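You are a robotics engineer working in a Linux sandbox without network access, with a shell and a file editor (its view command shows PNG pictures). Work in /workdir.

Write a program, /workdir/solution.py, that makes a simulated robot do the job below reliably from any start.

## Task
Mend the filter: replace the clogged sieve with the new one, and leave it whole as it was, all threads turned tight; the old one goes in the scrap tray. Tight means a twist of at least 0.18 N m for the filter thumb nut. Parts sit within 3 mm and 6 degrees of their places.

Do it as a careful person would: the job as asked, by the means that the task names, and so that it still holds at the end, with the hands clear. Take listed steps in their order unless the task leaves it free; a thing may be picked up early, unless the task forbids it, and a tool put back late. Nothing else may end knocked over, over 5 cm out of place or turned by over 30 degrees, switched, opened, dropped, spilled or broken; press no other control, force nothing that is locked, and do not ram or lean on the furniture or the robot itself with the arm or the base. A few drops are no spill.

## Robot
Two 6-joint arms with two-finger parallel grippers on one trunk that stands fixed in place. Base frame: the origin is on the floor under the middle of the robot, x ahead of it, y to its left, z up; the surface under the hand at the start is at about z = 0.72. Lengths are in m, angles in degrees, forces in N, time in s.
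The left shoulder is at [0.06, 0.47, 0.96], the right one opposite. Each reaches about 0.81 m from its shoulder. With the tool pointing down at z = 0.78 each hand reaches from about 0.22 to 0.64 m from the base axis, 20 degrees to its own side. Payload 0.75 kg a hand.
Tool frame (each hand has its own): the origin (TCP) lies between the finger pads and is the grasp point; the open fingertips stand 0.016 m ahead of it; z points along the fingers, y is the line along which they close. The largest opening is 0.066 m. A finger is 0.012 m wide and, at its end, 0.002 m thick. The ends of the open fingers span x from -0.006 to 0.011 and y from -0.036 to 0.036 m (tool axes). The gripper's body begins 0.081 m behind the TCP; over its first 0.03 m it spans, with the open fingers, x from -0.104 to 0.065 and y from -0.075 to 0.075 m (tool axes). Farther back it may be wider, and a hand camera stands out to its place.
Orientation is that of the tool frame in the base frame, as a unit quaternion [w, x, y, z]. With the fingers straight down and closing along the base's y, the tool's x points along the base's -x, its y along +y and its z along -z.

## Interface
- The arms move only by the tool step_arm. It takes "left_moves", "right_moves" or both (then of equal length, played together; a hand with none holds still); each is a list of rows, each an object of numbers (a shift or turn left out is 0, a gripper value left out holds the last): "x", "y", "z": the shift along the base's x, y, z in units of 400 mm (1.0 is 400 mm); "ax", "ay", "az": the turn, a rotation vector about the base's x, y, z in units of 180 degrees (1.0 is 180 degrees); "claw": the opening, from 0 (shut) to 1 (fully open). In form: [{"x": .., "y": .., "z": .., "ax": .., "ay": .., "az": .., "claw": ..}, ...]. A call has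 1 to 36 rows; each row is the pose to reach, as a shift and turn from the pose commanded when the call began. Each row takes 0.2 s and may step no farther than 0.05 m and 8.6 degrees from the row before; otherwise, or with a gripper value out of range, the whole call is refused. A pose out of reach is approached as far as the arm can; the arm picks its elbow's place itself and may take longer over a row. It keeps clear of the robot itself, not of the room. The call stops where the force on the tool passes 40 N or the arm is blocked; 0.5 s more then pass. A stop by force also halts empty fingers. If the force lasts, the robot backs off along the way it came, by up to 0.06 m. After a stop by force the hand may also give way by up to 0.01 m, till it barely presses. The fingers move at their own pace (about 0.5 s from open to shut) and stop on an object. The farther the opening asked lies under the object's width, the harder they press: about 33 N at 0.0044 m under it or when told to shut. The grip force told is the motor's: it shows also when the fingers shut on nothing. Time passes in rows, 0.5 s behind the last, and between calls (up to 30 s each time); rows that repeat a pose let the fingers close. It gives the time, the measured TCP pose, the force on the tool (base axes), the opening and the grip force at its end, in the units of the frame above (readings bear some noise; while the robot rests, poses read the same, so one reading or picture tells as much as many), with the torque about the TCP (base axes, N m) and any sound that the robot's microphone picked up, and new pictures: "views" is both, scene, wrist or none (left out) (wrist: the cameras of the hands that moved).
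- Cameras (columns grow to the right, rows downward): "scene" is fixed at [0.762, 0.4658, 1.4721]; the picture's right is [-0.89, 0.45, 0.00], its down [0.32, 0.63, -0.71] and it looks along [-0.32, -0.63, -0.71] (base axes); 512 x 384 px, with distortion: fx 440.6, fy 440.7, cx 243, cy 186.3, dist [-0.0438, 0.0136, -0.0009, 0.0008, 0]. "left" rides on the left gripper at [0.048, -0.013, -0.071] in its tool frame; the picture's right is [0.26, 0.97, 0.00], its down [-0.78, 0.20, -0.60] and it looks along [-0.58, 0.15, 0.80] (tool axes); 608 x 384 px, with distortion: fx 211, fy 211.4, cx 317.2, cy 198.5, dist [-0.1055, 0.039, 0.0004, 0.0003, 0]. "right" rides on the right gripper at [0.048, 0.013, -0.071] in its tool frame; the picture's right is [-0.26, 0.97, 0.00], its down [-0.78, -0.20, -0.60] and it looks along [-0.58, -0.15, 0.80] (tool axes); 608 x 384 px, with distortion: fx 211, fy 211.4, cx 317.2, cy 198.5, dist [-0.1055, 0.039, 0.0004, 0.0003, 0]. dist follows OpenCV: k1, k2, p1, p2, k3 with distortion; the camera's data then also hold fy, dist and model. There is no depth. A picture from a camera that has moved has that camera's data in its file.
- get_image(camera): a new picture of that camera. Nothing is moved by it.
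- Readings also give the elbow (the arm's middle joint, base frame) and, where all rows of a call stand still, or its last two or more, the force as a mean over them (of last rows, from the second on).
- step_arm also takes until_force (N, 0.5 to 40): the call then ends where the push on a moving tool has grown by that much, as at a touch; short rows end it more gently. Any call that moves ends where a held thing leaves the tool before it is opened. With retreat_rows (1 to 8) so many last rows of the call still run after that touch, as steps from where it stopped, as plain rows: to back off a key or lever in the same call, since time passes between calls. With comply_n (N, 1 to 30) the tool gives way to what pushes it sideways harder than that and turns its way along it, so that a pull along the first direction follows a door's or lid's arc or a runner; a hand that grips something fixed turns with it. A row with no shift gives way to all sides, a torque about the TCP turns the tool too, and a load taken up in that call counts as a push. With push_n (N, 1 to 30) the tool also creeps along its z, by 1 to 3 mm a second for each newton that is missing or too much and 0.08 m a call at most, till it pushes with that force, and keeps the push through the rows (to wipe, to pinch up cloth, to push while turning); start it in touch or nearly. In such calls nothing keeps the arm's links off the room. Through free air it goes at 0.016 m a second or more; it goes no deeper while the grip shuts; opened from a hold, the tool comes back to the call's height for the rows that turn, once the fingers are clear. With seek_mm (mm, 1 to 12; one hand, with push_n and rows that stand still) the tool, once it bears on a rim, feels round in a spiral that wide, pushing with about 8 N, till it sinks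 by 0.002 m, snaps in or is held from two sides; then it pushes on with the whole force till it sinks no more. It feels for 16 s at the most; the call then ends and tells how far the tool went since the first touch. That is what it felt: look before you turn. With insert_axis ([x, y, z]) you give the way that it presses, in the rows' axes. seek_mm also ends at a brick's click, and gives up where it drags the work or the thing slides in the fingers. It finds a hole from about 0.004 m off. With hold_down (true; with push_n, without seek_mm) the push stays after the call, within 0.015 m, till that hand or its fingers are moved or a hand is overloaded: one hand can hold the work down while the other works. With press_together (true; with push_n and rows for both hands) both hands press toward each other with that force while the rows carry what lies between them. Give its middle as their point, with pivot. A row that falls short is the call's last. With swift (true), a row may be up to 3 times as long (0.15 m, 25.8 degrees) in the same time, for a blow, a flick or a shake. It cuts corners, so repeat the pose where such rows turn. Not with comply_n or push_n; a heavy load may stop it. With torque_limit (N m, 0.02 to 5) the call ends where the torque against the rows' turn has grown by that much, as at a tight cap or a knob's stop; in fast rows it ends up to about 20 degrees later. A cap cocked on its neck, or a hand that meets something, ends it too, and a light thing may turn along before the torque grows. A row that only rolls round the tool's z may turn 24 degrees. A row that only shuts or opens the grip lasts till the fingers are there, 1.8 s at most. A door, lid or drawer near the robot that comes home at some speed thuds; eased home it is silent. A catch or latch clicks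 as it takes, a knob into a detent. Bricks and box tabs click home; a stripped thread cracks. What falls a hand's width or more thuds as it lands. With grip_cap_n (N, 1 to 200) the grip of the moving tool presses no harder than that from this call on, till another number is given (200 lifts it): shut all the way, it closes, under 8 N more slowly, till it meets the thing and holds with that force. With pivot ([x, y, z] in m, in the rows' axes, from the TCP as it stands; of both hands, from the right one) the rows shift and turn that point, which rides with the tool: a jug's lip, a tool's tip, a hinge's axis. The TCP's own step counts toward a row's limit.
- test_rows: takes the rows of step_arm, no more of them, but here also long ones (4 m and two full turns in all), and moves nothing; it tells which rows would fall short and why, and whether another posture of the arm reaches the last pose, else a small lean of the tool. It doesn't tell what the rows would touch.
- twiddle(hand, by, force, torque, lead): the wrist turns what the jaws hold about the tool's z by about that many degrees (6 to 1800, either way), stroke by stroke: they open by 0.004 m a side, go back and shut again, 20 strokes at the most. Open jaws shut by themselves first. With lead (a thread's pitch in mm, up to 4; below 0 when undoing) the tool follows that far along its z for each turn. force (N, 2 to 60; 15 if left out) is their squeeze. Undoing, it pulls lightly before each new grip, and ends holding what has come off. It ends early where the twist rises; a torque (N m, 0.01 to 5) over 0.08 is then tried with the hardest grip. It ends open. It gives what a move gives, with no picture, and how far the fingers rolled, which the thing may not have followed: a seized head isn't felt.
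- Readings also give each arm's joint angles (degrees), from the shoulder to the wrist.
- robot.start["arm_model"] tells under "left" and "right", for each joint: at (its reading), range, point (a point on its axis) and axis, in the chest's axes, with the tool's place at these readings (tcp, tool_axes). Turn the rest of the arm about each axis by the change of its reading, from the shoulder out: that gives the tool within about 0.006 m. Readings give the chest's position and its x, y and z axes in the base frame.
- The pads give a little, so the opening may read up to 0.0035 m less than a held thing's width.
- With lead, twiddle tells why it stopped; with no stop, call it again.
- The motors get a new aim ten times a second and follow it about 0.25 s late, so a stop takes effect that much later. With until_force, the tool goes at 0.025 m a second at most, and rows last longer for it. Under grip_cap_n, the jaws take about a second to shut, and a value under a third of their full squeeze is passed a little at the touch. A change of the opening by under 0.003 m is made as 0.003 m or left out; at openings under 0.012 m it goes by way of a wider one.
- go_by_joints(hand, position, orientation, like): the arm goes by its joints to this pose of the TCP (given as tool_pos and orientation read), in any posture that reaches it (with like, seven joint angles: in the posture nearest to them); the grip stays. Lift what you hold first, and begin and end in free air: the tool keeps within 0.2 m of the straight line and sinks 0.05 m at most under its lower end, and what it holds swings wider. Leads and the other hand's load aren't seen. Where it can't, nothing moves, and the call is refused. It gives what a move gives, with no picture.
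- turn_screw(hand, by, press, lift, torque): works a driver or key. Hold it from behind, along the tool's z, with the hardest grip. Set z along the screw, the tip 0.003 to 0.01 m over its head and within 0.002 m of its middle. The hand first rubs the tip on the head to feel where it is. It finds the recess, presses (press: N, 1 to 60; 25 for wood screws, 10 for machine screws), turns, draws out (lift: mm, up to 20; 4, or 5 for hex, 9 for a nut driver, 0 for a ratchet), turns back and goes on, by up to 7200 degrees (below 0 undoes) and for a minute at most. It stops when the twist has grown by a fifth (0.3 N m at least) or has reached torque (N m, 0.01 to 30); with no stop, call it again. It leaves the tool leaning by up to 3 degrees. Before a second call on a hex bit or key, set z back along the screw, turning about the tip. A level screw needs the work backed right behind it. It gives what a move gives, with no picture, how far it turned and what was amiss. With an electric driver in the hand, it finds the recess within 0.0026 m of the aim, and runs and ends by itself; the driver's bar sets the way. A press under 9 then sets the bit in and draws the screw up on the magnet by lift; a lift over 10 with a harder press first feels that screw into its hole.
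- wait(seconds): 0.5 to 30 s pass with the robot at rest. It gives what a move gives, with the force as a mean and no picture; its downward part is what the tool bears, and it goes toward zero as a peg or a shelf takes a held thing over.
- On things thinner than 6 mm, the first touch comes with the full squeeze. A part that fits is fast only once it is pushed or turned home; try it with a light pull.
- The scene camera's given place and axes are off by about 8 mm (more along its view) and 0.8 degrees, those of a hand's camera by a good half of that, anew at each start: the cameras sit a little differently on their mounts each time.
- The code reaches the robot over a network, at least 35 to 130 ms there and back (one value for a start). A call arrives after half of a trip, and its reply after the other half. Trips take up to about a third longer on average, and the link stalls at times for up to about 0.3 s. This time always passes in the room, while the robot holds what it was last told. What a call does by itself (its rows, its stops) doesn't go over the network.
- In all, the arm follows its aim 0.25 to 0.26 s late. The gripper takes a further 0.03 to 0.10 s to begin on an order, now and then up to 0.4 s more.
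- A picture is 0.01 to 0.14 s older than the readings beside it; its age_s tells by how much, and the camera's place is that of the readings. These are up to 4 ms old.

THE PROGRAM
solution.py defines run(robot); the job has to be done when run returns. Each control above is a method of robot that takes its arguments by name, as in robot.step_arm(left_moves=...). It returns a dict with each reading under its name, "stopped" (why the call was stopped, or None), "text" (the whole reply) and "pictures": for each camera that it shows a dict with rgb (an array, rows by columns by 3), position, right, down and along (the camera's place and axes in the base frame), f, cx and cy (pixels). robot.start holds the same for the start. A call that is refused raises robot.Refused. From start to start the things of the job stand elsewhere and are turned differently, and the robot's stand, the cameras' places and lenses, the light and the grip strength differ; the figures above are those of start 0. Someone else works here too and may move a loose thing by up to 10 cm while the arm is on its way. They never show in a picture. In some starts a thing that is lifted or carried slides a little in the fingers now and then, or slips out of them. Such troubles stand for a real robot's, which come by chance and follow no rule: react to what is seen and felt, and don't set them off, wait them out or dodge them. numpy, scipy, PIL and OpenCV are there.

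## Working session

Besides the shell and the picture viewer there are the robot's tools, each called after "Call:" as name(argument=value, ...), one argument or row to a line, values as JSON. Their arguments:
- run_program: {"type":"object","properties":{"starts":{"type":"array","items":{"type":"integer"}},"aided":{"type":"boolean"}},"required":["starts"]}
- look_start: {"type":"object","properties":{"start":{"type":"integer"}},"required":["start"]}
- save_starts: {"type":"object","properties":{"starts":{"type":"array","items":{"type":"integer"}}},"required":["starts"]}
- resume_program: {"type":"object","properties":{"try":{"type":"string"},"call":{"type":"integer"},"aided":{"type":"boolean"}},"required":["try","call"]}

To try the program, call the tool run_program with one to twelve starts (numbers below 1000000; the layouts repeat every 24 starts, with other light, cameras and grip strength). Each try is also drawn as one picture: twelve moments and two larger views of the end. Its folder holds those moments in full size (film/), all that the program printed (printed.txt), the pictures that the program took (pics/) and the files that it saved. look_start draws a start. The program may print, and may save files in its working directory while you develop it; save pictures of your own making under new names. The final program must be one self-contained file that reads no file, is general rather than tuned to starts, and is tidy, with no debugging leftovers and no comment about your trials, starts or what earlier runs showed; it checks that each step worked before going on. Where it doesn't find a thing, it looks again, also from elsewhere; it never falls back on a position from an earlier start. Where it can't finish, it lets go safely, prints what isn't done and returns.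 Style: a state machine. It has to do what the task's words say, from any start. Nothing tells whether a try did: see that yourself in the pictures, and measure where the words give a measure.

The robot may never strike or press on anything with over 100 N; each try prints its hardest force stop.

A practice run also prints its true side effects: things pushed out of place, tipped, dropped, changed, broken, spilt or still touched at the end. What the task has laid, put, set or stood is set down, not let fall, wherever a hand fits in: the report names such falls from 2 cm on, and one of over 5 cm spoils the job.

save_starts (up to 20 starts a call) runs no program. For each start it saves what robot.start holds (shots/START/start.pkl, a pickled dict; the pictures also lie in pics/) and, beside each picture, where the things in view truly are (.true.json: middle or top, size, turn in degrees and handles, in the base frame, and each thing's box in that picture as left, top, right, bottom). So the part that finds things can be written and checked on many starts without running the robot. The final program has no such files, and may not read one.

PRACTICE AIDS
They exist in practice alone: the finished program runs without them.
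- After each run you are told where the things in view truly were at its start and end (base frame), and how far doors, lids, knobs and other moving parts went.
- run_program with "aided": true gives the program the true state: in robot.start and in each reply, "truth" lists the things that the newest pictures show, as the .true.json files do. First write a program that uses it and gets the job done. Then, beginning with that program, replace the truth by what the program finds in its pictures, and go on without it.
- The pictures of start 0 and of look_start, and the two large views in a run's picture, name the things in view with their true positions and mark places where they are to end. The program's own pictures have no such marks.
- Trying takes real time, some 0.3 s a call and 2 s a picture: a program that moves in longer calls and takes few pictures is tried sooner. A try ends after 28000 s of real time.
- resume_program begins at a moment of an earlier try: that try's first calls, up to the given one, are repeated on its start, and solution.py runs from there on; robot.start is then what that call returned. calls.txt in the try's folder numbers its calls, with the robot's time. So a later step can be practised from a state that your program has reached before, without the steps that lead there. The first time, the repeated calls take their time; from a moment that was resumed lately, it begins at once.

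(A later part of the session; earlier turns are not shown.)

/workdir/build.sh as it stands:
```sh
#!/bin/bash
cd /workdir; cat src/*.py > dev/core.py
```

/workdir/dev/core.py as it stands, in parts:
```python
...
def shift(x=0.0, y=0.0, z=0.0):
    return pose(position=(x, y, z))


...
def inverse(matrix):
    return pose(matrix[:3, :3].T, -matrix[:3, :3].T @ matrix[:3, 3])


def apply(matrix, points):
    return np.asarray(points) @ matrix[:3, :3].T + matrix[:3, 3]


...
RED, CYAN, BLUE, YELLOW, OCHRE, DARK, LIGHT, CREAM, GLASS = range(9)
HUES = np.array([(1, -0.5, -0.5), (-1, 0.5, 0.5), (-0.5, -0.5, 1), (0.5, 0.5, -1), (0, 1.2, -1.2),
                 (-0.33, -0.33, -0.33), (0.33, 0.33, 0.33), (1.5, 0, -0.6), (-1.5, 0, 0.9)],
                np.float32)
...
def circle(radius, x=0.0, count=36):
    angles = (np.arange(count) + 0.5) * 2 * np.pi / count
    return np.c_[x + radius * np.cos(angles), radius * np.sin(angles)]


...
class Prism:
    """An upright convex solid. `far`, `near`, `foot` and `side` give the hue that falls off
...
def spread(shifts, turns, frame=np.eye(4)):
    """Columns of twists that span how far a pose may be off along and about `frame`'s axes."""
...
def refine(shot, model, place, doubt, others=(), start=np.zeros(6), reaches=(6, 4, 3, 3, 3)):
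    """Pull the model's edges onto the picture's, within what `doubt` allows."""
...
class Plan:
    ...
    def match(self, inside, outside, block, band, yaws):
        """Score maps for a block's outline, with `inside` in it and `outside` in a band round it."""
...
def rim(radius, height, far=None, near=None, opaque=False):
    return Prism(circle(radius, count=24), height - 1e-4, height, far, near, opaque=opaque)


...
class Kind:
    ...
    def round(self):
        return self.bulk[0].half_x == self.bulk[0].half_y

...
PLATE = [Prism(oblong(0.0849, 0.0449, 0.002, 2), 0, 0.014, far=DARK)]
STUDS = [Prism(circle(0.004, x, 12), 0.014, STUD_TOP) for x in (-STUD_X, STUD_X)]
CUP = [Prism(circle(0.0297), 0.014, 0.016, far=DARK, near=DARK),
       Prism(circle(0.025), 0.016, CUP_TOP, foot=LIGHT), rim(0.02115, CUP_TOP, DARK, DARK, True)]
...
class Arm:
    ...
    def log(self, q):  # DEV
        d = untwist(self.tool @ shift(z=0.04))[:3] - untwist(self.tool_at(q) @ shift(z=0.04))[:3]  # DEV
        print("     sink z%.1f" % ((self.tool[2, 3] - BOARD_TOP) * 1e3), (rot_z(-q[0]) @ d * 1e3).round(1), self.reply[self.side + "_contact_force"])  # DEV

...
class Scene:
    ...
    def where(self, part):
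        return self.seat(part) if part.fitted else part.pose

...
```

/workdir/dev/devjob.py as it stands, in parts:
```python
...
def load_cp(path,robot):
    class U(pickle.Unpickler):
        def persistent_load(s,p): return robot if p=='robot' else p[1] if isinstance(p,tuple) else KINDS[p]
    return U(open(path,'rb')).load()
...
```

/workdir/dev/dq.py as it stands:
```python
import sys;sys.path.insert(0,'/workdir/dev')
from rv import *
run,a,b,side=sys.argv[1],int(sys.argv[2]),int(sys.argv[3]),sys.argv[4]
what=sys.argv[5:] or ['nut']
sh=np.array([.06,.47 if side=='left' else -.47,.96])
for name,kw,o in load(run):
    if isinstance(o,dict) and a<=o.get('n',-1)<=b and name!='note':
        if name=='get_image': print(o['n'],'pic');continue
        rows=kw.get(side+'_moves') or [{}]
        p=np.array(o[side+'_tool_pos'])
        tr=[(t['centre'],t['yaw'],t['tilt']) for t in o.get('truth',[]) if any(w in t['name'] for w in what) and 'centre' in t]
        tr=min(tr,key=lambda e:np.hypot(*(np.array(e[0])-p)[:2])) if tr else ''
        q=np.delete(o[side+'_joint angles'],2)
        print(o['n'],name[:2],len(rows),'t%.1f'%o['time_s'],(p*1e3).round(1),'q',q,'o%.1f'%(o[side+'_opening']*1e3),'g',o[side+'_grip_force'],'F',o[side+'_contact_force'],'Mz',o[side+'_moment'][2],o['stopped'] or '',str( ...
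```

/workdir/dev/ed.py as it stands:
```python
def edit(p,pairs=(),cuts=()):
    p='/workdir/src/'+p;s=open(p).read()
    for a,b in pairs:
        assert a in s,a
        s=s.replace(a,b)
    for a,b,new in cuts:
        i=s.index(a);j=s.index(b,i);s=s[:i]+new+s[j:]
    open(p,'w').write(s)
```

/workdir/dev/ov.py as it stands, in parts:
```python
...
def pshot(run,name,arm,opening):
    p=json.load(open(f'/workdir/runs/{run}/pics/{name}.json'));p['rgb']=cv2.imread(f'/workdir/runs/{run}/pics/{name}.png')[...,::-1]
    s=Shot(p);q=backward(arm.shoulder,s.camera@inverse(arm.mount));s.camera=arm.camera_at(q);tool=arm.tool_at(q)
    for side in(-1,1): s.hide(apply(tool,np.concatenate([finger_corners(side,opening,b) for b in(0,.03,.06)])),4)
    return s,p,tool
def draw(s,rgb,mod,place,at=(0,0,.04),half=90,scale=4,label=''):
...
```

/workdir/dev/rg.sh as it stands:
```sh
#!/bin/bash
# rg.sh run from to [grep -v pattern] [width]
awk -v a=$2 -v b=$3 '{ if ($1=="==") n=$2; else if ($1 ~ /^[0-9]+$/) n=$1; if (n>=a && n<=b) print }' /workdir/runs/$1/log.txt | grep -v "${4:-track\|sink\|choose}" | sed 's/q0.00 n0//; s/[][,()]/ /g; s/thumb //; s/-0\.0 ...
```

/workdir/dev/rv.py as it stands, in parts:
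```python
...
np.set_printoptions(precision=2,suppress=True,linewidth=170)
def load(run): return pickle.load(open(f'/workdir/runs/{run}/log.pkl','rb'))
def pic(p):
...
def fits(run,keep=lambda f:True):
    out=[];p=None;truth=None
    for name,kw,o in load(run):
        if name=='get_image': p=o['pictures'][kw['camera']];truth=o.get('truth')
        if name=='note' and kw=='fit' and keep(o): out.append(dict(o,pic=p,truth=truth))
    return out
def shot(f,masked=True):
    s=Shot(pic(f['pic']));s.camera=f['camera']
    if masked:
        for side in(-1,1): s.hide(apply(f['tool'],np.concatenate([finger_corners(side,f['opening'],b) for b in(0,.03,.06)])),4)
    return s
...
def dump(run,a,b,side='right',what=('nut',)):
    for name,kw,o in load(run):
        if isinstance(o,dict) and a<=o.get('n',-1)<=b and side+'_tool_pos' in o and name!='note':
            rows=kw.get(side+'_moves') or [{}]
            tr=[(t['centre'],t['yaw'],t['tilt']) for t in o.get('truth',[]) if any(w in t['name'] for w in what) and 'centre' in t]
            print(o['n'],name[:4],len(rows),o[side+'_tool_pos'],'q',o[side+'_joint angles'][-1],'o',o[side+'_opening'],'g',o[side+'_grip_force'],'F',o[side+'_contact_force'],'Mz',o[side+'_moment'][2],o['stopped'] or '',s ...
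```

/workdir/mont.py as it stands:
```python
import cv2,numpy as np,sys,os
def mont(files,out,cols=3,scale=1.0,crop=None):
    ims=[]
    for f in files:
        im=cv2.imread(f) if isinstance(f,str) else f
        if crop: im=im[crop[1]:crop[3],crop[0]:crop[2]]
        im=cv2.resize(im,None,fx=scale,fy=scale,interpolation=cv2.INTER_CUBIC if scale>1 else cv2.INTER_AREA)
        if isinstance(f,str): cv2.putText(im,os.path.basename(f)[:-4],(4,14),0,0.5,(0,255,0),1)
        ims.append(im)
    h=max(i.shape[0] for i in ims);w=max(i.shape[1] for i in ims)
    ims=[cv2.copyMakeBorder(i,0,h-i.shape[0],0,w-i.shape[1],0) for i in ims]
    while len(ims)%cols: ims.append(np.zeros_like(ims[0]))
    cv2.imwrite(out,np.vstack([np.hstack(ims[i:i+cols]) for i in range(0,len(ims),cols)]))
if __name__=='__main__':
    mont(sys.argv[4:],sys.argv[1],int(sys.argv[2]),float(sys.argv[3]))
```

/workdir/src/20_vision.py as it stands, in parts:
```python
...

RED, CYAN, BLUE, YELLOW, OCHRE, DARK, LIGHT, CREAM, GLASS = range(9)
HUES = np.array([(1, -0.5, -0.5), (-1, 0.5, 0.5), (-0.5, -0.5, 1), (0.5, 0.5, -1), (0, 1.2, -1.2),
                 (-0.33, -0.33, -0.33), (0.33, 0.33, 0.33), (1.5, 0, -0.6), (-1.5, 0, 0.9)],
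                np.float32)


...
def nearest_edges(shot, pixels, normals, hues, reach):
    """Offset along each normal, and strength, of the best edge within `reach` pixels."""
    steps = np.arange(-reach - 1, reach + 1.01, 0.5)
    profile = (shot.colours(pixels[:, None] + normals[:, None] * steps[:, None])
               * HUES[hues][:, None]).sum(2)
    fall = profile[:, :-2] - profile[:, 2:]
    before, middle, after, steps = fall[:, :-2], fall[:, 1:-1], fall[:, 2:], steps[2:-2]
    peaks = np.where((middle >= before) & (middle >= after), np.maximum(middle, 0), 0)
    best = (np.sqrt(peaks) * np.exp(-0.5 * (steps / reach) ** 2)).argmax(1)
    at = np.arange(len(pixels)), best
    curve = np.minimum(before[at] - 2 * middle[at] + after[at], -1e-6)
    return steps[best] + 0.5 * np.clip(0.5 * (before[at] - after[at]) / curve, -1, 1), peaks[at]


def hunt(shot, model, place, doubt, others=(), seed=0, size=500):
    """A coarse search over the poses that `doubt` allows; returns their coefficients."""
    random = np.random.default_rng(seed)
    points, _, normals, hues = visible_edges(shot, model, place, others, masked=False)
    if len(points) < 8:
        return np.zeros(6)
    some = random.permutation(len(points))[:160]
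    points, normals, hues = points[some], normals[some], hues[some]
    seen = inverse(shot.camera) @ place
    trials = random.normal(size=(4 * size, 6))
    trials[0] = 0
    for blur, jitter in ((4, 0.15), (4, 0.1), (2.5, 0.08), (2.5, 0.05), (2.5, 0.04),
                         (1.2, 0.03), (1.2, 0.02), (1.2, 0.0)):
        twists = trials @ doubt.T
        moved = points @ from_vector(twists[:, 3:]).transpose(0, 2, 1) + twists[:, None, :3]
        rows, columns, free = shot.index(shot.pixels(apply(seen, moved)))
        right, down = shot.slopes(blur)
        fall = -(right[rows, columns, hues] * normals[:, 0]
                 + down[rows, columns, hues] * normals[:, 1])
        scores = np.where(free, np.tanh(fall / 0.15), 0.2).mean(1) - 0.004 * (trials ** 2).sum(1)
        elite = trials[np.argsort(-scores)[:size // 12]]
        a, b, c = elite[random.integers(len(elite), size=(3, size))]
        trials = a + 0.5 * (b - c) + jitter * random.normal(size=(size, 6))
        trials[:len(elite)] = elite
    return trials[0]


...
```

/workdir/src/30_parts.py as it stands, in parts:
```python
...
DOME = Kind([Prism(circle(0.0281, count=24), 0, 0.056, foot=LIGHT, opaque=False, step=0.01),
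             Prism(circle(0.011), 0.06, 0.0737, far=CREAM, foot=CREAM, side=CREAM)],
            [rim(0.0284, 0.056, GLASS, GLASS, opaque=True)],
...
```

View /workdir/tmp/o.png

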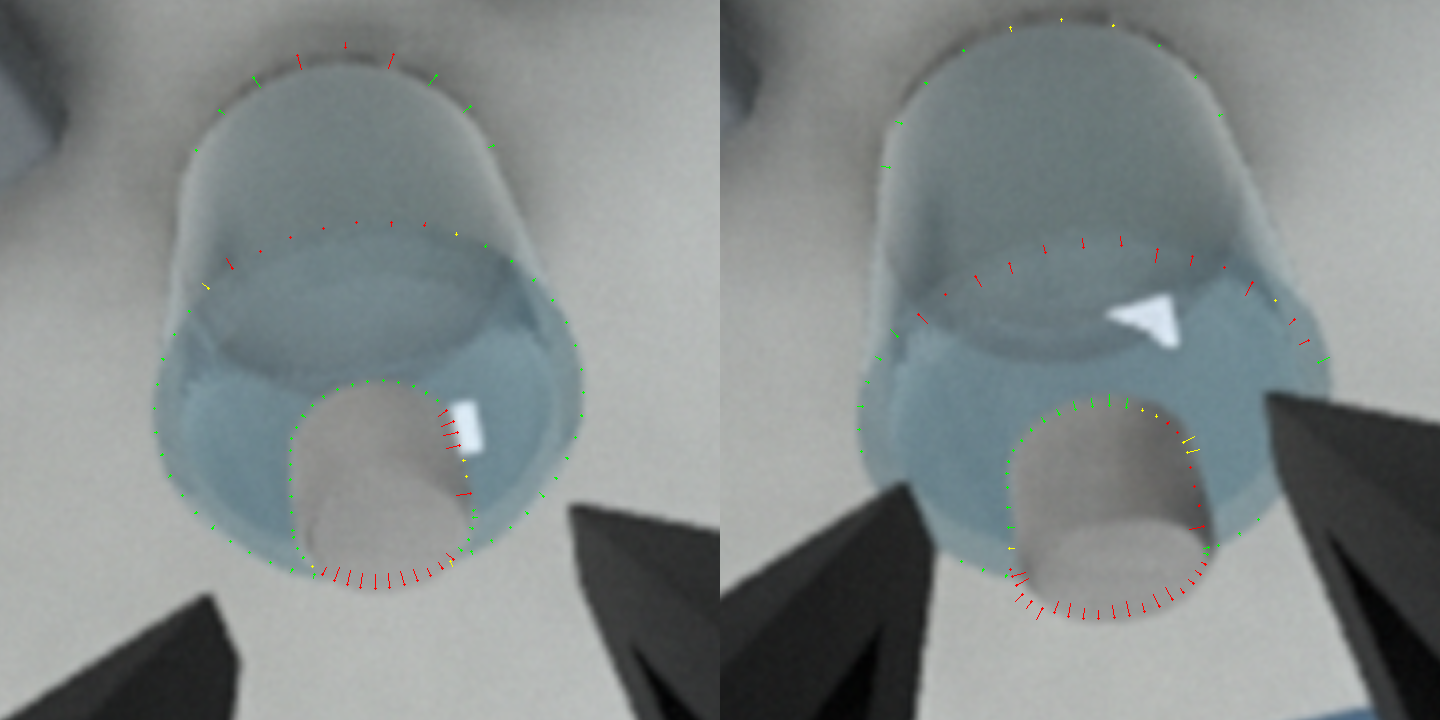

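```bash
cd /workdir; ls -la runs/*/log.pkl | awk '{print $5, $9}' | tail -42 | awk '{printf "%s:%dM ", $2, $1/1e6}' | sed 's#runs/##g; s#/log.pkl##g'; echo; cat > dev/domeset.py <<'EOF'
import sys,glob;sys.path.insert(0,'/workdir/dev')
from rv import *
out=[]
for p in sorted(glob.glob('runs/0[2-4]*/log.pkl')):
    run=p.split('/')[1]
    try: F=fits(run,lambda f:f['part']=='filter dome' and f['text'].split()[0] in('recognise','hold','examine') and (f['text']=='hold' or 'dome' in f['text']))
    except Exception as e: print(run,e);continue
    seen=set()
    for f in F:
        if f['n'] in seen or f['pic'] is None: continue
        seen.add(f['n']);f['run']=run;out.append(f)
    if F: print(run,len(seen),end='; ')
pickle.dump(out,open('tmp/domeset.pkl','wb'));print(len(out))
EOF
timeout 500 python dev/domeset.py
```

```text
022_start13:1M 024_start0:10M 024_start1:10M 024_start14:9M 024_start16:12M 024_start3:13M 024_start5:14M 024_start7:20M 024_start9:16M 025_start7:0M 026_start7:1M 027_start7:0M 028_start7:0M 029_start7:0M 030_start7:0M 031_start7:0M 032_start7:0M 033_start0:10M 033_start13:21M 033_start16:21M 033_start3:22M 033_start5:26M 033_start7:14M 034_start3:12M 035_start3:10M 036_start3:4M 037_start3:4M 038_start3:2M 039_start3:9M 040_start3:2M 041_start3:2M 042_start0:61M 042_start14:60M 042_start5:30M 042_start7:75M 045_start1:53M 045_start13:45M 045_start14:44M 045_start19:47M 045_start21:22M 045_start5:49M 045_start7:53M 
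021_start13 2; 024_start7 2; 024_start9 2; 033_start13 4; 033_start16 4; 033_start3 4; 033_start5 4; 035_start3 7; 042_start0 14; 042_start14 14; 042_start5 7; 042_start7 14; 045_start1 14; 045_start13 14; 045_start14 14; 045_start19 14; 045_start21 20; 045_start5 14; 045_start7 14; 182
```

```bash
cd /workdir; cat > dev/dometest.py <<'EOF'
import sys;sys.path.insert(0,'/workdir/dev')
from rv import *
from ov import *
D=pickle.load(open('tmp/domeset.pkl','rb'))
S=[shot(f) for f in D]
d,_=load_cp('/workdir/runs/045_start0/cp/0552_take.pkl',None);arm=d['arms'][1]
for n in('606_right','609_right','614_right'):
    s,p,tool=pshot('045_start0',n,arm,.041);S.append(s);D.append(dict(text='recognise',pose=d['scene'].dome.pose,run='045_start0',n=n,tool=tool,quality=0,pic=p))
def ev(mod,cream,glass,label):
    core.HUES[CREAM]=cream;core.HUES[GLASS]=glass
    R={}
    for f,s in zip(D,S):
        k=f['text'].split()[0];s._slopes={}
        doubt=spread([.0015,.0015,.001],[.5,.5,1],shift(z=.063))
        oth=[(PLATE+STUDS+CUP,f['housing'])] if k=='recognise' and 'housing' in f else ()
        fit=refine(s,mod,f['pose'],doubt,oth)
        wrong=[refine(s,mod,shift(*dd)@f['pose'],spread([.004,.004,.001],[.5,.5,3],shift(z=.063)),oth).quality for dd in((.05,0,0),(0,-.05,0))] if k=='recognise' else [0]
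        R.setdefault(k,[]).append((fit.quality,fit.count,*(apply(inverse(f['pose'])@fit.pose,(0,0,.063))-(0,0,.063))*1e3,max(wrong)))
    print(label)
    for k,r in R.items():
        r=np.array(r);print('  ',k,len(r),'q',np.percentile(r[:,0],[0,5,25,50]),'n',r[:,1].min(),'dz %.2f sd'%r[:,4].mean(),r[:,2:5].std(0),'wrong %.2f'%r[:,5].max())
    return R
def mod(far=CREAM,near=GLASS,r=.011):
    return [Prism(circle(0.0281,count=24),0,0.056,foot=LIGHT,opaque=False,step=0.01),Prism(circle(r),0.06,0.0737,far=far,foot=CREAM,side=CREAM),rim(0.0284,0.056,GLASS,near,opaque=True)]
if __name__=='__main__':
    ev(mod(),(1.5,0,-.6),(-1.5,0,.9),'now')
    ev(mod(None),(1.5,0,-.6),(-1.5,0,.9),'nofar')
    ev(mod(None),(2,0,-1.6),(-1.5,0,.9),'nofar 2,-1.6')
    ev(mod(None),(2,0,-2),(-2,0,2),'nofar chroma')
    ev(mod(None),(2,0,-1.6),(-2,0,1.6),'nofar both 2,1.6')
    ev(mod(None),(2.5,-.5,-1.5),(-2,-.5,2),'nofar x')
EOF
python dev/dometest.py
```

```text
now
   hold 92 q [0.2389 0.2716 0.5334 0.668 ] n 42.0 dz 0.09 sd [0.0794 0.1241 0.3664] wrong 0.00
   recognise 50 q [0.3132 0.6047 0.7395 0.8848] n 83.0 dz 0.13 sd [0.2576 0.0854 0.2647] wrong 0.23
   examine 43 q [0.6587 0.682  0.7102 0.751 ] n 86.0 dz 0.28 sd [0.0732 0.0495 0.1901] wrong 0.00
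nofar
   hold 92 q [0.2819 0.319  0.609  0.7378] n 41.0 dz 0.05 sd [0.0848 0.1129 0.3626] wrong 0.00
   recognise 50 q [0.3894 0.6484 0.7296 0.8813] n 64.0 dz 0.11 sd [0.2571 0.0882 0.3275] wrong 0.26
   examine 43 q [0.5669 0.6104 0.6658 0.7145] n 66.0 dz 0.09 sd [0.0713 0.0482 0.2995] wrong 0.00
nofar 2,-1.6
   hold 92 q [0.3077 0.3292 0.6225 0.7412] n 41.0 dz 0.05 sd [0.0917 0.2082 0.4178] wrong 0.00
   recognise 50 q [0.5354 0.6761 0.7869 0.8813] n 64.0 dz 0.14 sd [0.2741 0.1739 0.3198] wrong 0.26
   examine 43 q [0.538  0.596  0.6701 0.716 ] n 66.0 dz 0.02 sd [0.085  0.0574 0.3198] wrong 0.00
nofar chroma
   hold 92 q [0.2544 0.298  0.5971 0.7003] n 41.0 dz 0.07 sd [0.1977 0.251  0.374 ] wrong 0.00
   recognise 50 q [0.5764 0.6948 0.8292 0.865 ] n 64.0 dz 0.08 sd [0.255  0.181  0.3558] wrong 0.27
   examine 43 q [0.577  0.5988 0.6327 0.6736] n 66.0 dz 0.09 sd [0.1174 0.114  0.3476] wrong 0.00
nofar both 2,1.6
   hold 92 q [0.291  0.3333 0.6322 0.7529] n 41.0 dz 0.07 sd [0.0904 0.2136 0.4101] wrong 0.00
   recognise 50 q [0.5469 0.6899 0.8    0.8946] n 64.0 dz 0.12 sd [0.2737 0.1743 0.3303] wrong 0.26
   examine 43 q [0.5707 0.6152 0.6818 0.7254] n 66.0 dz 0.04 sd [0.0879 0.0673 0.344 ] wrong 0.00
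nofar x
   hold 92 q [0.3009 0.3313 0.6326 0.7655] n 41.0 dz 0.07 sd [0.0939 0.1882 0.4164] wrong 0.00
   recognise 50 q [0.5276 0.6922 0.8022 0.8889] n 64.0 dz 0.12 sd [0.2741 0.179  0.3323] wrong 0.27
   examine 43 q [0.5852 0.6334 0.6941 0.7364] n 66.0 dz 0.04 sd [0.0796 0.0685 0.3267] wrong 0.00
```

```bash
cd /workdir; cat > tmp/t.py <<'EOF'
import sys;sys.path.insert(0,'/workdir/dev')
from dometest import *
core.HUES[CREAM]=(2,0,-1.6);core.HUES[GLASS]=(-2,0,1.6);m=mod(None)
L=[]
for f,s in zip(D,S):
    fit=refine(s,m,f['pose'],spread([.0015,.0015,.001],[.5,.5,1],shift(z=.063)));L.append((fit.quality,f,s,fit))
L.sort(key=lambda l:l[0]);seen=set();ims=[]
for q,f,s,fit in L:
    k=(f['run'],f['text'][:3])
    if k in seen or (f['run']=='045_start21' and q<.4): continue
    seen.add(k);ims.append(draw(s,pic(f['pic'])['rgb'],m,fit.pose,half=85,scale=2,label='%s %s %s %.2f'%(f['run'],f['n'],f['text'][:4],q)))
    if len(ims)==12: break
mont(ims,'tmp/o.png',4)
EOF
python tmp/t.py
```

```text
(no output)
```

View /workdir/tmp/o.png

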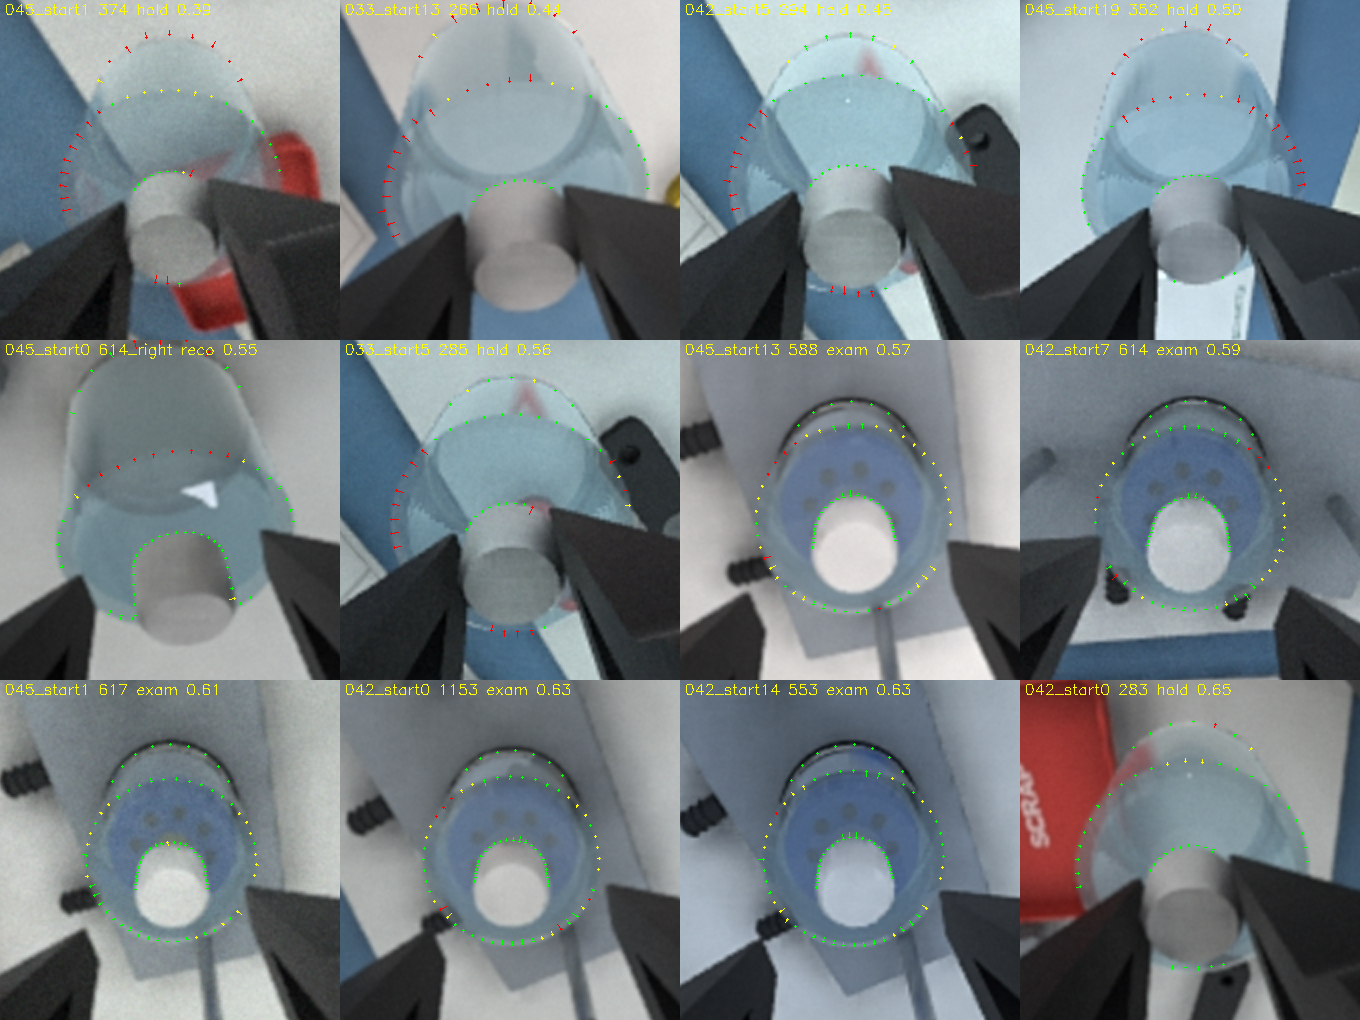

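```bash
cd /workdir; cat > tmp/e.py <<'EOF'
import sys;sys.path.insert(0,'dev')
from ed import edit
edit('20_vision.py',[
('''RED, CYAN, BLUE, YELLOW, OCHRE, DARK, LIGHT, CREAM, GLASS = range(9)
HUES = np.array([(1, -0.5, -0.5), (-1, 0.5, 0.5), (-0.5, -0.5, 1), (0.5, 0.5, -1), (0, 1.2, -1.2),
                 (-0.33, -0.33, -0.33), (0.33, 0.33, 0.33), (1.5, 0, -0.6), (-1.5, 0, 0.9)],
                np.float32)
''','''RED, CYAN, BLUE, YELLOW, OCHRE, DARK, LIGHT, CREAM, GLASS, SHADE = range(10)
HUES = np.array([(1, -0.5, -0.5), (-1, 0.5, 0.5), (-0.5, -0.5, 1), (0.5, 0.5, -1), (0, 1.2, -1.2),
                 (-0.33, -0.33, -0.33), (0.33, 0.33, 0.33), (2, 0, -1.6), (-2, 0, 1.6),
                 (1.5, 0, -0.6)], np.float32)
EITHER_WAY = np.isin(range(10), (GLASS, SHADE))     # these may also rise across their edge
'''),
('''    fall = profile[:, :-2] - profile[:, 2:]
''','''    fall = profile[:, :-2] - profile[:, 2:]
    fall = np.where(EITHER_WAY[hues, None], np.abs(fall), fall)
'''),
('''        scores = np.where(free, np.tanh''','''        fall = np.where(EITHER_WAY[hues], np.abs(fall), fall)
        scores = np.where(free, np.tanh''')])
EOF
python tmp/e.py; ./build.sh; cat > tmp/t.py <<'EOF'
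import sys;sys.path.insert(0,'/workdir/dev')
from dometest import *
def mod2(far=SHADE,r=.011,top=.0737,foot=LIGHT,near=None,rr=.0284):
    return [Prism(circle(0.0281,count=24),0,0.056,foot=foot,opaque=False,step=0.01),Prism(circle(r),0.06,top,far=far,near=near,foot=CREAM,side=CREAM),rim(rr,0.056,GLASS,GLASS,opaque=True)]
np.set_printoptions(precision=2)
ev(mod2(),(2,0,-1.6),(-2,0,1.6),'either')
ev(mod2(top=.0742),(2,0,-1.6),(-2,0,1.6),'top.0742')
ev(mod2(top=.0742),(2,0,-1.6),(-2,0,1.2),'glass -2,1.2')
ev(mod2(top=.0742),(2,0,-1.4),(-2.5,0,1.8),'glass -2.5,1.8')
ev(mod2(top=.0742,foot=SHADE),(2,0,-1.4),(-2.5,0,1.8),'foot shade')
EOF
python tmp/t.py
```

```text
either
   hold 92 q [0.37 0.4  0.66 0.73] n 42.0 dz 0.08 sd [0.13 0.16 0.67] wrong 0.00
   recognise 50 q [0.57 0.69 0.81 0.9 ] n 84.0 dz 0.16 sd [0.3  0.18 0.34] wrong 0.31
   examine 43 q [0.66 0.7  0.75 0.77] n 86.0 dz 0.31 sd [0.09 0.06 0.19] wrong 0.00
top.0742
   hold 92 q [0.35 0.38 0.67 0.73] n 42.0 dz -0.12 sd [0.11 0.18 0.64] wrong 0.00
   recognise 50 q [0.57 0.71 0.81 0.89] n 84.0 dz -0.12 sd [0.29 0.18 0.37] wrong 0.31
   examine 43 q [0.67 0.7  0.75 0.77] n 86.0 dz -0.12 sd [0.08 0.06 0.2 ] wrong 0.00
glass -2,1.2
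   hold 92 q [0.35 0.39 0.7  0.75] n 42.0 dz -0.11 sd [0.11 0.22 0.64] wrong 0.00
   recognise 50 q [0.58 0.72 0.81 0.88] n 84.0 dz -0.08 sd [0.3  0.18 0.37] wrong 0.32
   examine 43 q [0.67 0.71 0.76 0.79] n 85.0 dz -0.06 sd [0.08 0.05 0.21] wrong 0.00
glass -2.5,1.8
   hold 92 q [0.36 0.39 0.7  0.75] n 42.0 dz -0.11 sd [0.11 0.22 0.64] wrong 0.00
   recognise 50 q [0.56 0.71 0.81 0.89] n 84.0 dz -0.10 sd [0.3  0.18 0.38] wrong 0.36
   examine 43 q [0.7  0.73 0.77 0.79] n 86.0 dz -0.09 sd [0.07 0.05 0.21] wrong 0.00
foot shade
   hold 92 q [0.35 0.39 0.7  0.76] n 42.0 dz -0.12 sd [0.12 0.14 0.66] wrong 0.00
   recognise 50 q [0.61 0.71 0.81 0.89] n 84.0 dz -0.10 sd [0.31 0.17 0.38] wrong 0.37
   examine 43 q [0.7  0.72 0.76 0.79] n 86.0 dz -0.09 sd [0.08 0.05 0.21] wrong 0.00
```

```bash
cd /workdir; cat > tmp/e.py <<'EOF'
import sys;sys.path.insert(0,'dev')
from ed import edit
edit('20_vision.py',[('(2, 0, -1.6), (-2, 0, 1.6),','(2, 0, -1.5), (-2.2, 0, 1.5),')])
edit('30_parts.py',[('Prism(circle(0.011), 0.06, 0.0737, far=CREAM,','Prism(circle(0.011), 0.06, 0.074, far=SHADE,')])
EOF
python tmp/e.py; ./build.sh; cat dev/drag.py; python dev/drag.py 045_start7 045_start19 045_start1 045_start14 045_start5 045_start13; grep -c . runs/045_start1/log.txt; grep -v "^  \|^==\|^SITS" runs/045_start{1,5,7,13,14,19}/log.txt | cut -c1-150
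```

```text
import sys;sys.path.insert(0,'/workdir/dev')
from rv import *
import re,bisect
for run in sys.argv[1:]:
    L=[l.split() for l in open(f'/workdir/runs/{run}/log.txt') if l.startswith('==') and 'choose' not in l]
    ns=[int(l[1]) for l in L];last=None;out=[]
    for name,kw,o in load(run):
        if name=='note' or not isinstance(o,dict): continue
        t=[t for t in o.get('truth',[]) if t['name']=='filter housing' and 'centre' in t]
        if not t: continue
        c=np.r_[np.array(t[0]['centre'][:2])*1e3,t[0]['yaw'],t[0]['tilt']]
        if last is not None and (np.hypot(*(c-last)[:2])>1.9 or abs(c[2]-last[2])>1.5 or c[3]>1.5):
            n=o['n'];k=L[max(bisect.bisect_left(ns,n)-1,0)]
            side='left' if 'left_moves' in kw else 'right';rows=kw.get(side+'_moves',[])
            out.append('%d %s %s r%d o%.0f %s'%(n,k[3],k[-2],len(rows),o[side+'_opening']*1e3,(c-last).round().astype(int).tolist()))
        last=c
    print(run,len(out),' | '.join(out[:25]))
045_start7 2 242 unscrew -0.06 r4 o27 [-2, -1, -1, 0] | 891 screw_on +0.06 r4 o25 [-1, 2, 1, -1]
045_start19 1 864 screw_on +0.06 r4 o27 [0, -2, -1, 0]
045_start1 3 980 screw_on +0.06 r2 o14 [2, -1, -1, 2] | 981 screw_on +0.06 r2 o6 [1, -1, 0, 1] | 982 recover +0.06 r0 o40 [-2, 1, 0, -2]
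045_start14 0 
045_start5 0 
045_start13 0 
817
runs/045_start1/log.txt:MOVED new sieve
runs/045_start1/log.txt:STOPPED 981 stopped in row 2 (left hand): the held thing left the tool; the commanded pose is now the measured one
runs/045_start1/log.txt:Setback: stopped in row 2 (left hand): the held thing left the tool; the commanded pose is now the measured one
runs/045_start1/log.txt:RECOVER thumb nut 0.0062 [0.4456 0.0297 0.843 ]
runs/045_start1/log.txt:STOPPED 982 stopped (left hand): the held thing left the tool; the commanded pose is now the measured one
runs/045_start1/log.txt:STOPPED 1009 stopped in row 2 (left hand): the held thing left the tool; the commanded pose is now the measured one
runs/045_start1/log.txt:Setback: stopped in row 2 (left hand): the held thing left the tool; the commanded pose is now the measured one
runs/045_start1/log.txt:RECOVER thumb nut 0.0211 [0.4495 0.0256 0.8405]
```

```bash
cd /workdir; dev/rg.sh 045_start1 955 1040 "track\|sink\|choose" 125 | cut -c1-120; python dev/dq.py 045_start1 972 982 left nut | cut -c1-190
```

```text
 955 l step 22 high -1.1 aim 6.0 exc -0.2 rise 1.57 o25.4 F 3.6 -4.1 -3.6 Mz 0.11 0.466 0.043 0.824 44.0 0 
 956 l step 33 high -0.9 aim 6.0 exc -0.3 rise 1.53 o25.4 F -2.1 1.0 -4.9 Mz 0.12 0.466 0.043 0.824 32.0 0 
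 957 l step 45 high -0.9 aim 6.0 exc -0.3 rise 1.49 o25.4 F 8.7 -10.5 -1.3 Mz 0.12 0.466 0.043 0.824 20.0 0 
 958 l step 57 high -0.8 aim 6.0 exc -0.4 rise 1.45 o25.4 F 0.2 -1.4 -3.6 Mz 0.14 0.466 0.043 0.824 9.0 0 
 959 l step 68 high -0.9 aim 6.0 exc -0.4 rise 1.41 o25.4 F 13.2 -14.5 -0.2 Mz 0.17 0.466 0.043 0.824 -3.0 0 
 960 l step 80 high -0.9 aim 6.0 exc -0.4 rise 1.37 o25.4 F 0.8 -1.1 -3.8 Mz 0.12 0.466 0.043 0.824 -15.0 0 
 961 l step 92 high -0.9 aim 6.0 exc -0.4 rise 1.33 o25.4 F -3.0 2.3 -6.5 Mz 0.14 0.466 0.043 0.824 -26.0 0 
 962 l step 103 high -0.9 aim 6.0 exc -0.4 rise 1.29 o25.4 F 10.1 -10.7 -0.2 Mz 0.14 0.466 0.043 0.824 -38.0 0 
 963 l step 115 high -1.0 aim 6.0 exc -0.4 rise 1.25 o25.4 F 3.0 -4.2 -1.3 Mz 0.12 0.466 0.043 0.824 -50.0 0 
 964 l step 127 high -0.9 aim 6.0 exc -0.4 rise 1.21 o25.4 F -1.4 0.4 -3.2 Mz 0.13 0.466 0.043 0.823 -62.0 0 
 965 l step 138 high -1.0 aim 6.0 exc -0.3 rise 1.17 o25.4 F 3.9 -6.3 -1.9 Mz 0.13 0.466 0.043 0.823 -73.0 0 
 966 l step 150 high -1.0 aim 6.0 exc -0.3 rise 1.12 o25.4 F 8.7 -10.8 0 Mz 0.12 0.466 0.043 0.823 -85.0 0 
 966 l rolled -4.6 -2.6 0.7 | 0.2 -0.5 -0.8 o25.4 F 8.7 -10.8 0 Mz 0.12 0.466 0.043 0.823 -85.0 0 
 969 l nut 1.1 q0.86 n66 0 0 0.2 | 0 0.0 0 o40.6 F -0.4 0.3 0 Mz -0.11 0.466 0.043 0.823 -85.0 0 
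 971 l grasped 0.9 askew 0 0.5 0.2 -0.8 | 0.1 1.0 -0.4 o25.4 F -6.6 7.9 0 Mz 0.01 0.466 0.043 0.823 -85.0 0 
 972 l step -154 high 0.8 aim -0.5 exc -0.2 rise 1.09 o25.4 F -3.8 4.2 -0.5 Mz 0.08 0.466 0.043 0.823 -96.0 0 
 973 l step -142 high 0.8 aim -1.0 exc -0.3 rise 1.05 o25.4 F 11.7 -13.9 3.2 Mz 0.24 0.466 0.043 0.823 -107.0 0 
 974 l step -131 high 0.9 aim -1.5 exc -0.1 rise 1.01 o25.7 F 4.7 -6.3 1.0 Mz 0.23 0.466 0.043 0.823 -116.0 0 
 975 l step -119 high 1.0 aim -2.1 exc 0.2 rise 0.97 o26.0 F 8.1 -9.1 3.0 Mz 0.22 0.466 0.043 0.823 -124.0 0 
 976 l step -107 high 0.9 aim -2.6 exc -0.7 rise 0.92 o25.1 F -6.4 6.6 0.2 Mz 0.13 0.466 0.043 0.823 -124.0 0 
 977 l step -96 high 0.9 aim -3.1 exc -2.3 rise 0.88 o23.6 F 11.4 -13.4 3.5 Mz 0.18 0.466 0.043 0.823 -124.0 0 
 978 l step -84 high 1.0 aim -3.7 exc -4.1 rise 0.84 o21.7 F 2.9 -7.4 4.1 Mz 0.1 0.466 0.043 0.823 -124.0 0 
 979 l step -72 high 1.3 aim -4.5 exc -8.1 rise 0.80 o17.7 F -1.4 -2.6 4.0 Mz 0.12 0.468 0.042 0.824 -124.0 1 
 980 l step -60 high 2.5 aim -6.0 exc -11.9 rise 0.76 o13.9 F -10.7 8.0 7.5 Mz 0.22 0.471 0.04 0.825 -124.0 3 
STOPPED 981 stopped in row 2 left hand : the held thing left the tool; the commanded pose is now the measured one
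Setback: stopped in row 2 left hand : the held thing left the tool; the commanded pose is now the measured one
== 981 t1356 recover nut +0.06 23s 
RECOVER nut 0.0062 0.4456 0.0297 0.843 
STOPPED 982 stopped left hand : the held thing left the tool; the commanded pose is now the measured one
== 985 t1361 screw_on nut +0.06 23s 
 987 l nut 0.8 q0.91 n66 0 -0.2 0 | 0 0 0.0 o39.1 F -1.5 1.4 -4.3 Mz -0.1 0.467 0.043 0.823 -124.0 0 
 993 l nut 0.8 q0.87 n66 -0.1 -0.2 0.5 | -0.1 0 0.0 o39.1 F -6.0 5.8 -1.3 Mz 0.03 0.467 0.043 0.823 -124.0 0 
 997 l grasped 0.9 askew 14 -0.6 0 3.1 | -0.7 -0.5 -0.1 o27.3 F -14.2 13.8 -0.2 Mz 0 0.467 0.043 0.823 -124.0 0 
 1001 l nut 0.8 q0.87 n66 0 -0.4 1.1 | 0 0 0 o40.3 F -7.4 9.1 -0.3 Mz -0.1 0.467 0.043 0.823 -124.0 0 
 1004 l grasped 1.0 askew 5 0.4 -0.4 -0.1 | -0.5 -0.4 0.1 o26.4 F 3.8 -3.8 4.8 Mz 0.18 0.467 0.043 0.823 -124.0 0 
 1005 l step -151 high 0.3 aim -0.2 exc 0.8 rise 0.72 o26.4 F -6.8 6.8 -2.7 Mz 0.28 0.467 0.043 0.823 -134.0 0 
 1006 l step -139 high 0.7 aim -0.6 exc 1.0 rise 0.68 o26.7 F 4.1 -4.0 -2.1 Mz 0.12 0.467 0.043 0.823 -135.0 0 
 1007 l step -128 high 1.6 aim -1.6 exc 0 rise 0.64 o25.7 F -9.5 8.7 -3.2 Mz 0.18 0.467 0.043 0.823 -135.0 0 
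 1008 l step -116 high 1.7 aim -2.6 exc -0.7 rise 0.60 o25.1 F 7.1 -9.4 1.1 Mz 0.17 0.467 0.043 0.823 -135.0 0 
STOPPED 1009 stopped in row 2 left hand : the held thing left the tool; the commanded pose is now the measured one
Setback: stopped in row 2 left hand : the held thing left the tool; the commanded pose is now the measured one
== 1009 t1390 recover nut +0.06 23s 
RECOVER nut 0.0211 0.4495 0.0256 0.8405 
== 1012 t1394 screw_on nut +0.06 23s 
 1014 l nut 0.6 q0.91 n66 -0.1 -0.5 0.7 | -0.1 0 0 o39.1 F -3.7 2.3 1.3 Mz -0.07 0.467 0.043 0.823 -135.0 0 
 1018 l nut 0.6 q0.84 n66 0 -0.5 0.6 | 0 0 0 o39.1 F -5.4 6.2 -2.0 Mz 0.04 0.467 0.043 0.823 -135.0 0 
 1021 l grasped 0.7 askew 0 -0.1 0 3.7 | -0.1 0.3 -0.1 o25.7 F 0.7 -1.5 1.8 Mz 0.02 0.467 0.043 0.823 -135.0 0 
 1022 l step -150 high -3.4 aim 2.0 exc 0.7 rise 0.56 o26.4 F 5.8 -7.4 0 Mz 0.24 0.467 0.043 0.823 -135.0 0 
 1023 l step -138 high -2.7 aim 3.6 exc 1.5 rise 0.52 o27.3 F 3.8 -5.0 -1.5 Mz 0.19 0.467 0.043 0.823 -136.0 0 
== 1025 t1410 tighten nut +0.06 23s 
 1027 l nut 0.5 q0.90 n66 -0.4 -0.4 0.5 | 0 0 0 o40.3 F 0.4 -0.4 -5.9 Mz -0.01 0.467 0.043 0.823 -136.0 0 
 1038 l idle 0.09 o40.3 F -0.7 -0.4 -0.7 Mz 0.11 0.467 0.043 0.823 -136.0 0 
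 1040 l nut 0.5 q0.87 n66 -0.1 -0.3 0.4 | 0 0.0 0 o40.3 F 3.8 -5.4 0.8 Mz -0.11 0.467 0.043 0.823 -136.0 0 
972 st 2 t1343.2 [464.4  36.7 836.7] q [ 47.8  56.1  42.   -2.4  78.1 154.5] o25.4 g 8.4 F [-3.8, 4.2, -0.5] Mz 0.08  ([0.466,0.043,0.823],-96.0,0) 
973 st 2 t1344.2 [464.3  36.6 836.6] q [ 47.8  56.1  42.   -2.4  78.1 143.1] o25.4 g 8.7 F [11.7, -13.9, 3.2] Mz 0.24  ([0.466,0.043,0.823],-107.0,0) 
974 st 2 t1345.3 [464.1  36.2 836.7] q [ 47.8  56.1  42.   -2.4  78.  131.6] o25.7 g 9.4 F [4.7, -6.3, 1.0] Mz 0.23  ([0.466,0.043,0.823],-116.0,0) 
975 st 2 t1346.3 [463.4  35.2 836.7] q [ 47.9  56.1  41.9  -2.4  78.  120. ] o26.0 g 10.1 F [8.1, -9.1, 3.0] Mz 0.22  ([0.466,0.043,0.823],-124.0,0) 
976 st 2 t1347.9 [461.5  33.4 836.5] q [ 48.1  56.1  41.9  -2.   78.  107.4] o25.1 g 6.2 F [-6.4, 6.6, 0.2] Mz 0.13  ([0.466,0.043,0.823],-124.0,0) 
977 st 2 t1349.5 [458.7  32.  836.5] q [48.4 55.9 42.4 -2.1 77.9 96.1] o23.6 g 5.9 F [11.4, -13.4, 3.5] Mz 0.18  ([0.466,0.043,0.823],-124.0,0) 
978 st 2 t1351.0 [455.9  31.6 836.5] q [48.5 55.9 42.5 -1.9 78.2 84.4] o21.7 g 5.2 F [2.9, -7.4, 4.1] Mz 0.1  ([0.466,0.043,0.823],-124.0,0) 
979 st 2 t1352.8 [454.1  32.3 836.8] q [48.7 55.8 42.5 -2.  78.7 72.5] o17.7 g 6.5 F [-1.4, -2.6, 4.0] Mz 0.12  ([0.468,0.042,0.824],-124.0,1) 
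980 st 2 t1354.3 [454.3  32.  838. ] q [48.7 55.6 42.5 -2.  78.7 60.7] o13.9 g 4.3 F [-10.7, 8.0, 7.5] Mz 0.22  ([0.471,0.04,0.825],-124.0,3) 
981 st 2 t1356.5 [454.8  33.  839.2] q [48.5 55.5 42.6 -1.9 78.8 49.1] o6.2 g 5.5 F [6.6, -6.9, 6.2] Mz 0.01 stopped in row 2 (left hand): the held thing left the tool; the commanded pose is
982 go 1 t1357.6 [451.1  34.4 838.3] q [48.7 55.5 42.8 -1.7 79.6 49.1] o2.2 g 5.2 F [2.8, -4.2, 2.2] Mz -0.01 stopped (left hand): the held thing left the tool; the commanded pose is now the
```

```bash
cd /workdir; cat > dev/creep.py <<'EOF'
import sys;sys.path.insert(0,'/workdir/dev')
from rv import *
import bisect
for run in sys.argv[1:]:
    L=[l.split() for l in open(f'/workdir/runs/{run}/log.txt') if l.startswith('==') and 'choose' not in l]
    ns=[int(l[1]) for l in L];R={};first=None
    for name,kw,o in load(run):
        if name=='note' or not isinstance(o,dict): continue
        t=[t for t in o.get('truth',[]) if t['name']=='filter housing' and 'centre' in t]
        if not t: continue
        c=np.r_[np.array(t[0]['centre'][:2])*1e3,t[0]['yaw']];first=c if first is None else first
        R[max(bisect.bisect_left(ns,o.get('n',0))-1,0)]=c
    last=first;out=[]
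    for k,c in R.items():
        if np.abs(c-last).max()>1.5: out.append('%s %s%s %s'%(L[k][1],L[k][3],L[k][-2],(c-last).round().astype(int).tolist()))
        last=c
    print(run,first,' | '.join(out))
EOF
python dev/creep.py 045_start7 045_start19 045_start1 045_start14
```

```text
045_start7 [ 551.  116. -103.] 171 unscrew-0.06 [-9, -2, -6] | 791 screw_on+0.06 [-4, 5, 4] | 947 screw_on-0.06 [-6, -2, -5]
045_start19 [474. -78. 178.] 33 unscrew-0.06 [-1, -2, 1] | 812 screw_on+0.06 [1, -6, -5] | 1154 tighten-0.06 [-1, -2, 1]
045_start1 [ 441.  -16. -130.] 168 unscrew+0.06 [-1, 3, 2] | 826 screw_on+0.06 [3, 0, 1] | 981 recover+0.06 [-3, 2, 0]
045_start14 [ 484.  -93. -126.] 
```

```bash
cd /workdir; cat > dev/qs.py <<'EOF'
import sys,re,glob,numpy as np
R={}
for p in sys.argv[1:]:
    part=''
    for l in open(p+'/log.txt'):
        if l.startswith('=='):
            w=l.split();part=w[5] if len(w)>6 else ''
            if int(w[1])>1500: break
        m=re.match(r'\s+(\d+) \w (\w+) ?(.*?) ?q(\S+) n(\d+) \[(\S+) (\S+) (\S+)',l)
        if m and m[2] in('recognise','hold','examine','track','nut','sight','fingers') and (m[2] not in('recognise','hold') or np.hypot(float(m[6]),float(m[7]))<4):
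            k=m[2]+' '+(m[3].split()[-1] if m[2] in('recognise','examine') else part if m[2] in('hold','track') else '')
            R.setdefault(k,[]).append((float(m[4]),int(m[5])))
for k in sorted(R):
    r=np.array(R[k]);print('%-16s %3d q'%(k,len(r)),np.sort(r[:,0])[:6],'med %.2f'%np.median(r[:,0]),'n',np.sort(r[:,1])[:3].astype(int))
EOF
python dev/qs.py runs/045_start{1,5,7,13,14,19,21} runs/042_start{0,14,7}; grep -h "^SITS" runs/045_start*/log.txt | sort | awk '{k=$2" "$3; a[k]=a[k]" "$4} END {for (k in a) print k":"a[k]}'; grep -h " rests " runs/045_start{1,5,7,13,14,19,0}/log.txt | awk '{printf "%s ",$4}'
```

```text
examine bar       39 q [0.9  0.9  0.91 0.92 0.92 0.92] med 0.94 n [ 99  99 104]
examine dome      39 q [0.66 0.66 0.66 0.67 0.68 0.68] med 0.73 n [86 87 87]
examine nut       18 q [0.87 0.87 0.9  0.9  0.9  0.9 ] med 0.92 n [66 66 66]
examine ring      36 q [0.89 0.89 0.89 0.9  0.91 0.92] med 0.94 n [42 42 42]
examine sieve     36 q [0.39 0.39 0.44 0.45 0.45 0.47] med 0.63 n [22 22 22]
fingers           80 q [0.71 0.79 0.82 0.83 0.84 0.84] med 0.93 n [60 60 60]
hold bar          63 q [0.71 0.77 0.8  0.8  0.82 0.83] med 0.92 n [83 83 83]
hold dome         98 q [0.23 0.24 0.24 0.24 0.25 0.25] med 0.68 n [48 50 50]
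hold nut         102 q [0.49 0.51 0.53 0.61 0.61 0.63] med 0.89 n [41 41 42]
hold ring        102 q [0.71 0.72 0.73 0.75 0.78 0.79] med 0.86 n [51 51 51]
hold sieve        49 q [0.7  0.71 0.74 0.75 0.75 0.76] med 0.87 n [48 48 48]
nut              497 q [0.6  0.61 0.61 0.62 0.62 0.63] med 0.85 n [56 57 57]
recognise bar     50 q [0.75 0.76 0.8  0.89 0.91 0.92] med 0.94 n [ 94  96 116]
recognise dome    43 q [0.4  0.44 0.57 0.59 0.61 0.63] med 0.82 n [45 65 72]
recognise nut    121 q [0.27 0.47 0.6  0.74 0.74 0.77] med 0.90 n [17 17 18]
recognise ring    36 q [0.87 0.87 0.87 0.88 0.88 0.89] med 0.91 n [66 66 66]
recognise sieve   36 q [0.66 0.7  0.78 0.8  0.8  0.8 ] med 0.87 n [83 84 85]
recognise tray    27 q [0.71 0.74 0.82 0.82 0.84 0.84] med 0.92 n [58 65 67]
sight            140 q [0.64 0.69 0.69 0.69 0.71 0.71] med 0.80 n [189 191 191]
track bar         57 q [0.74 0.74 0.77 0.77 0.78 0.78] med 0.84 n [26 28 28]
track dome        57 q [0.54 0.54 0.55 0.55 0.57 0.57] med 0.65 n [115 119 142]
track nut        557 q [0.14 0.37 0.41 0.41 0.42 0.42] med 0.68 n [ 82  87 108]
track ring       102 q [0.58 0.6  0.62 0.63 0.67 0.67] med 0.79 n [119 130 134]
track sieve       46 q [0.62 0.64 0.64 0.7  0.71 0.72] med 0.79 n [113 138 141]
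clamp bar: 0.3 0.6 0.6 0.7 0.7 1.7
baffle ring: -0.3 0.1 0.3 0.4 0.5 0.7 0.9
thumb nut: -0.1 0.2 0.3 0.3 0.3 0.5 0.8 0.8 0.9 0.9 1.0 1.1
new sieve: 0.2 0.2 0.3 0.4 0.5 0.5 0.7
filter dome: 0.3 0.4 0.7 0.7 0.7 0.8
-0.6 2.4 -0.7 -0.4 0.3 -0.6 0.3 0.7 1.1 0.9 0.6 -0.1 1.3 1.3 1.2 0.8 1.0 0.1 -0.5 0.3 0.8 0.5 0.6 -0.2 -1.6 1.4 0.0 -0.5 -1.0 0.9 0.4 -0.3 0.3 0.8 0.6 0.4 1.0 1.0 -0.4 0.2 0.6 -0.4 -0.6 0.2 0.6 0.5 0.5 0.1 0.8 -1.1 0.9 0.8 0.7 -0.3 0.1 0.7 0.8 0.9 0.9 0.2 0.7 1.3 0.7 1.0 -0.0 0.0 -0.9 0.4 -0.5 0.6 0.4 0.2 0.0 0.6 1.9 1.0 0.9 -0.3 0.8 1.4 
```

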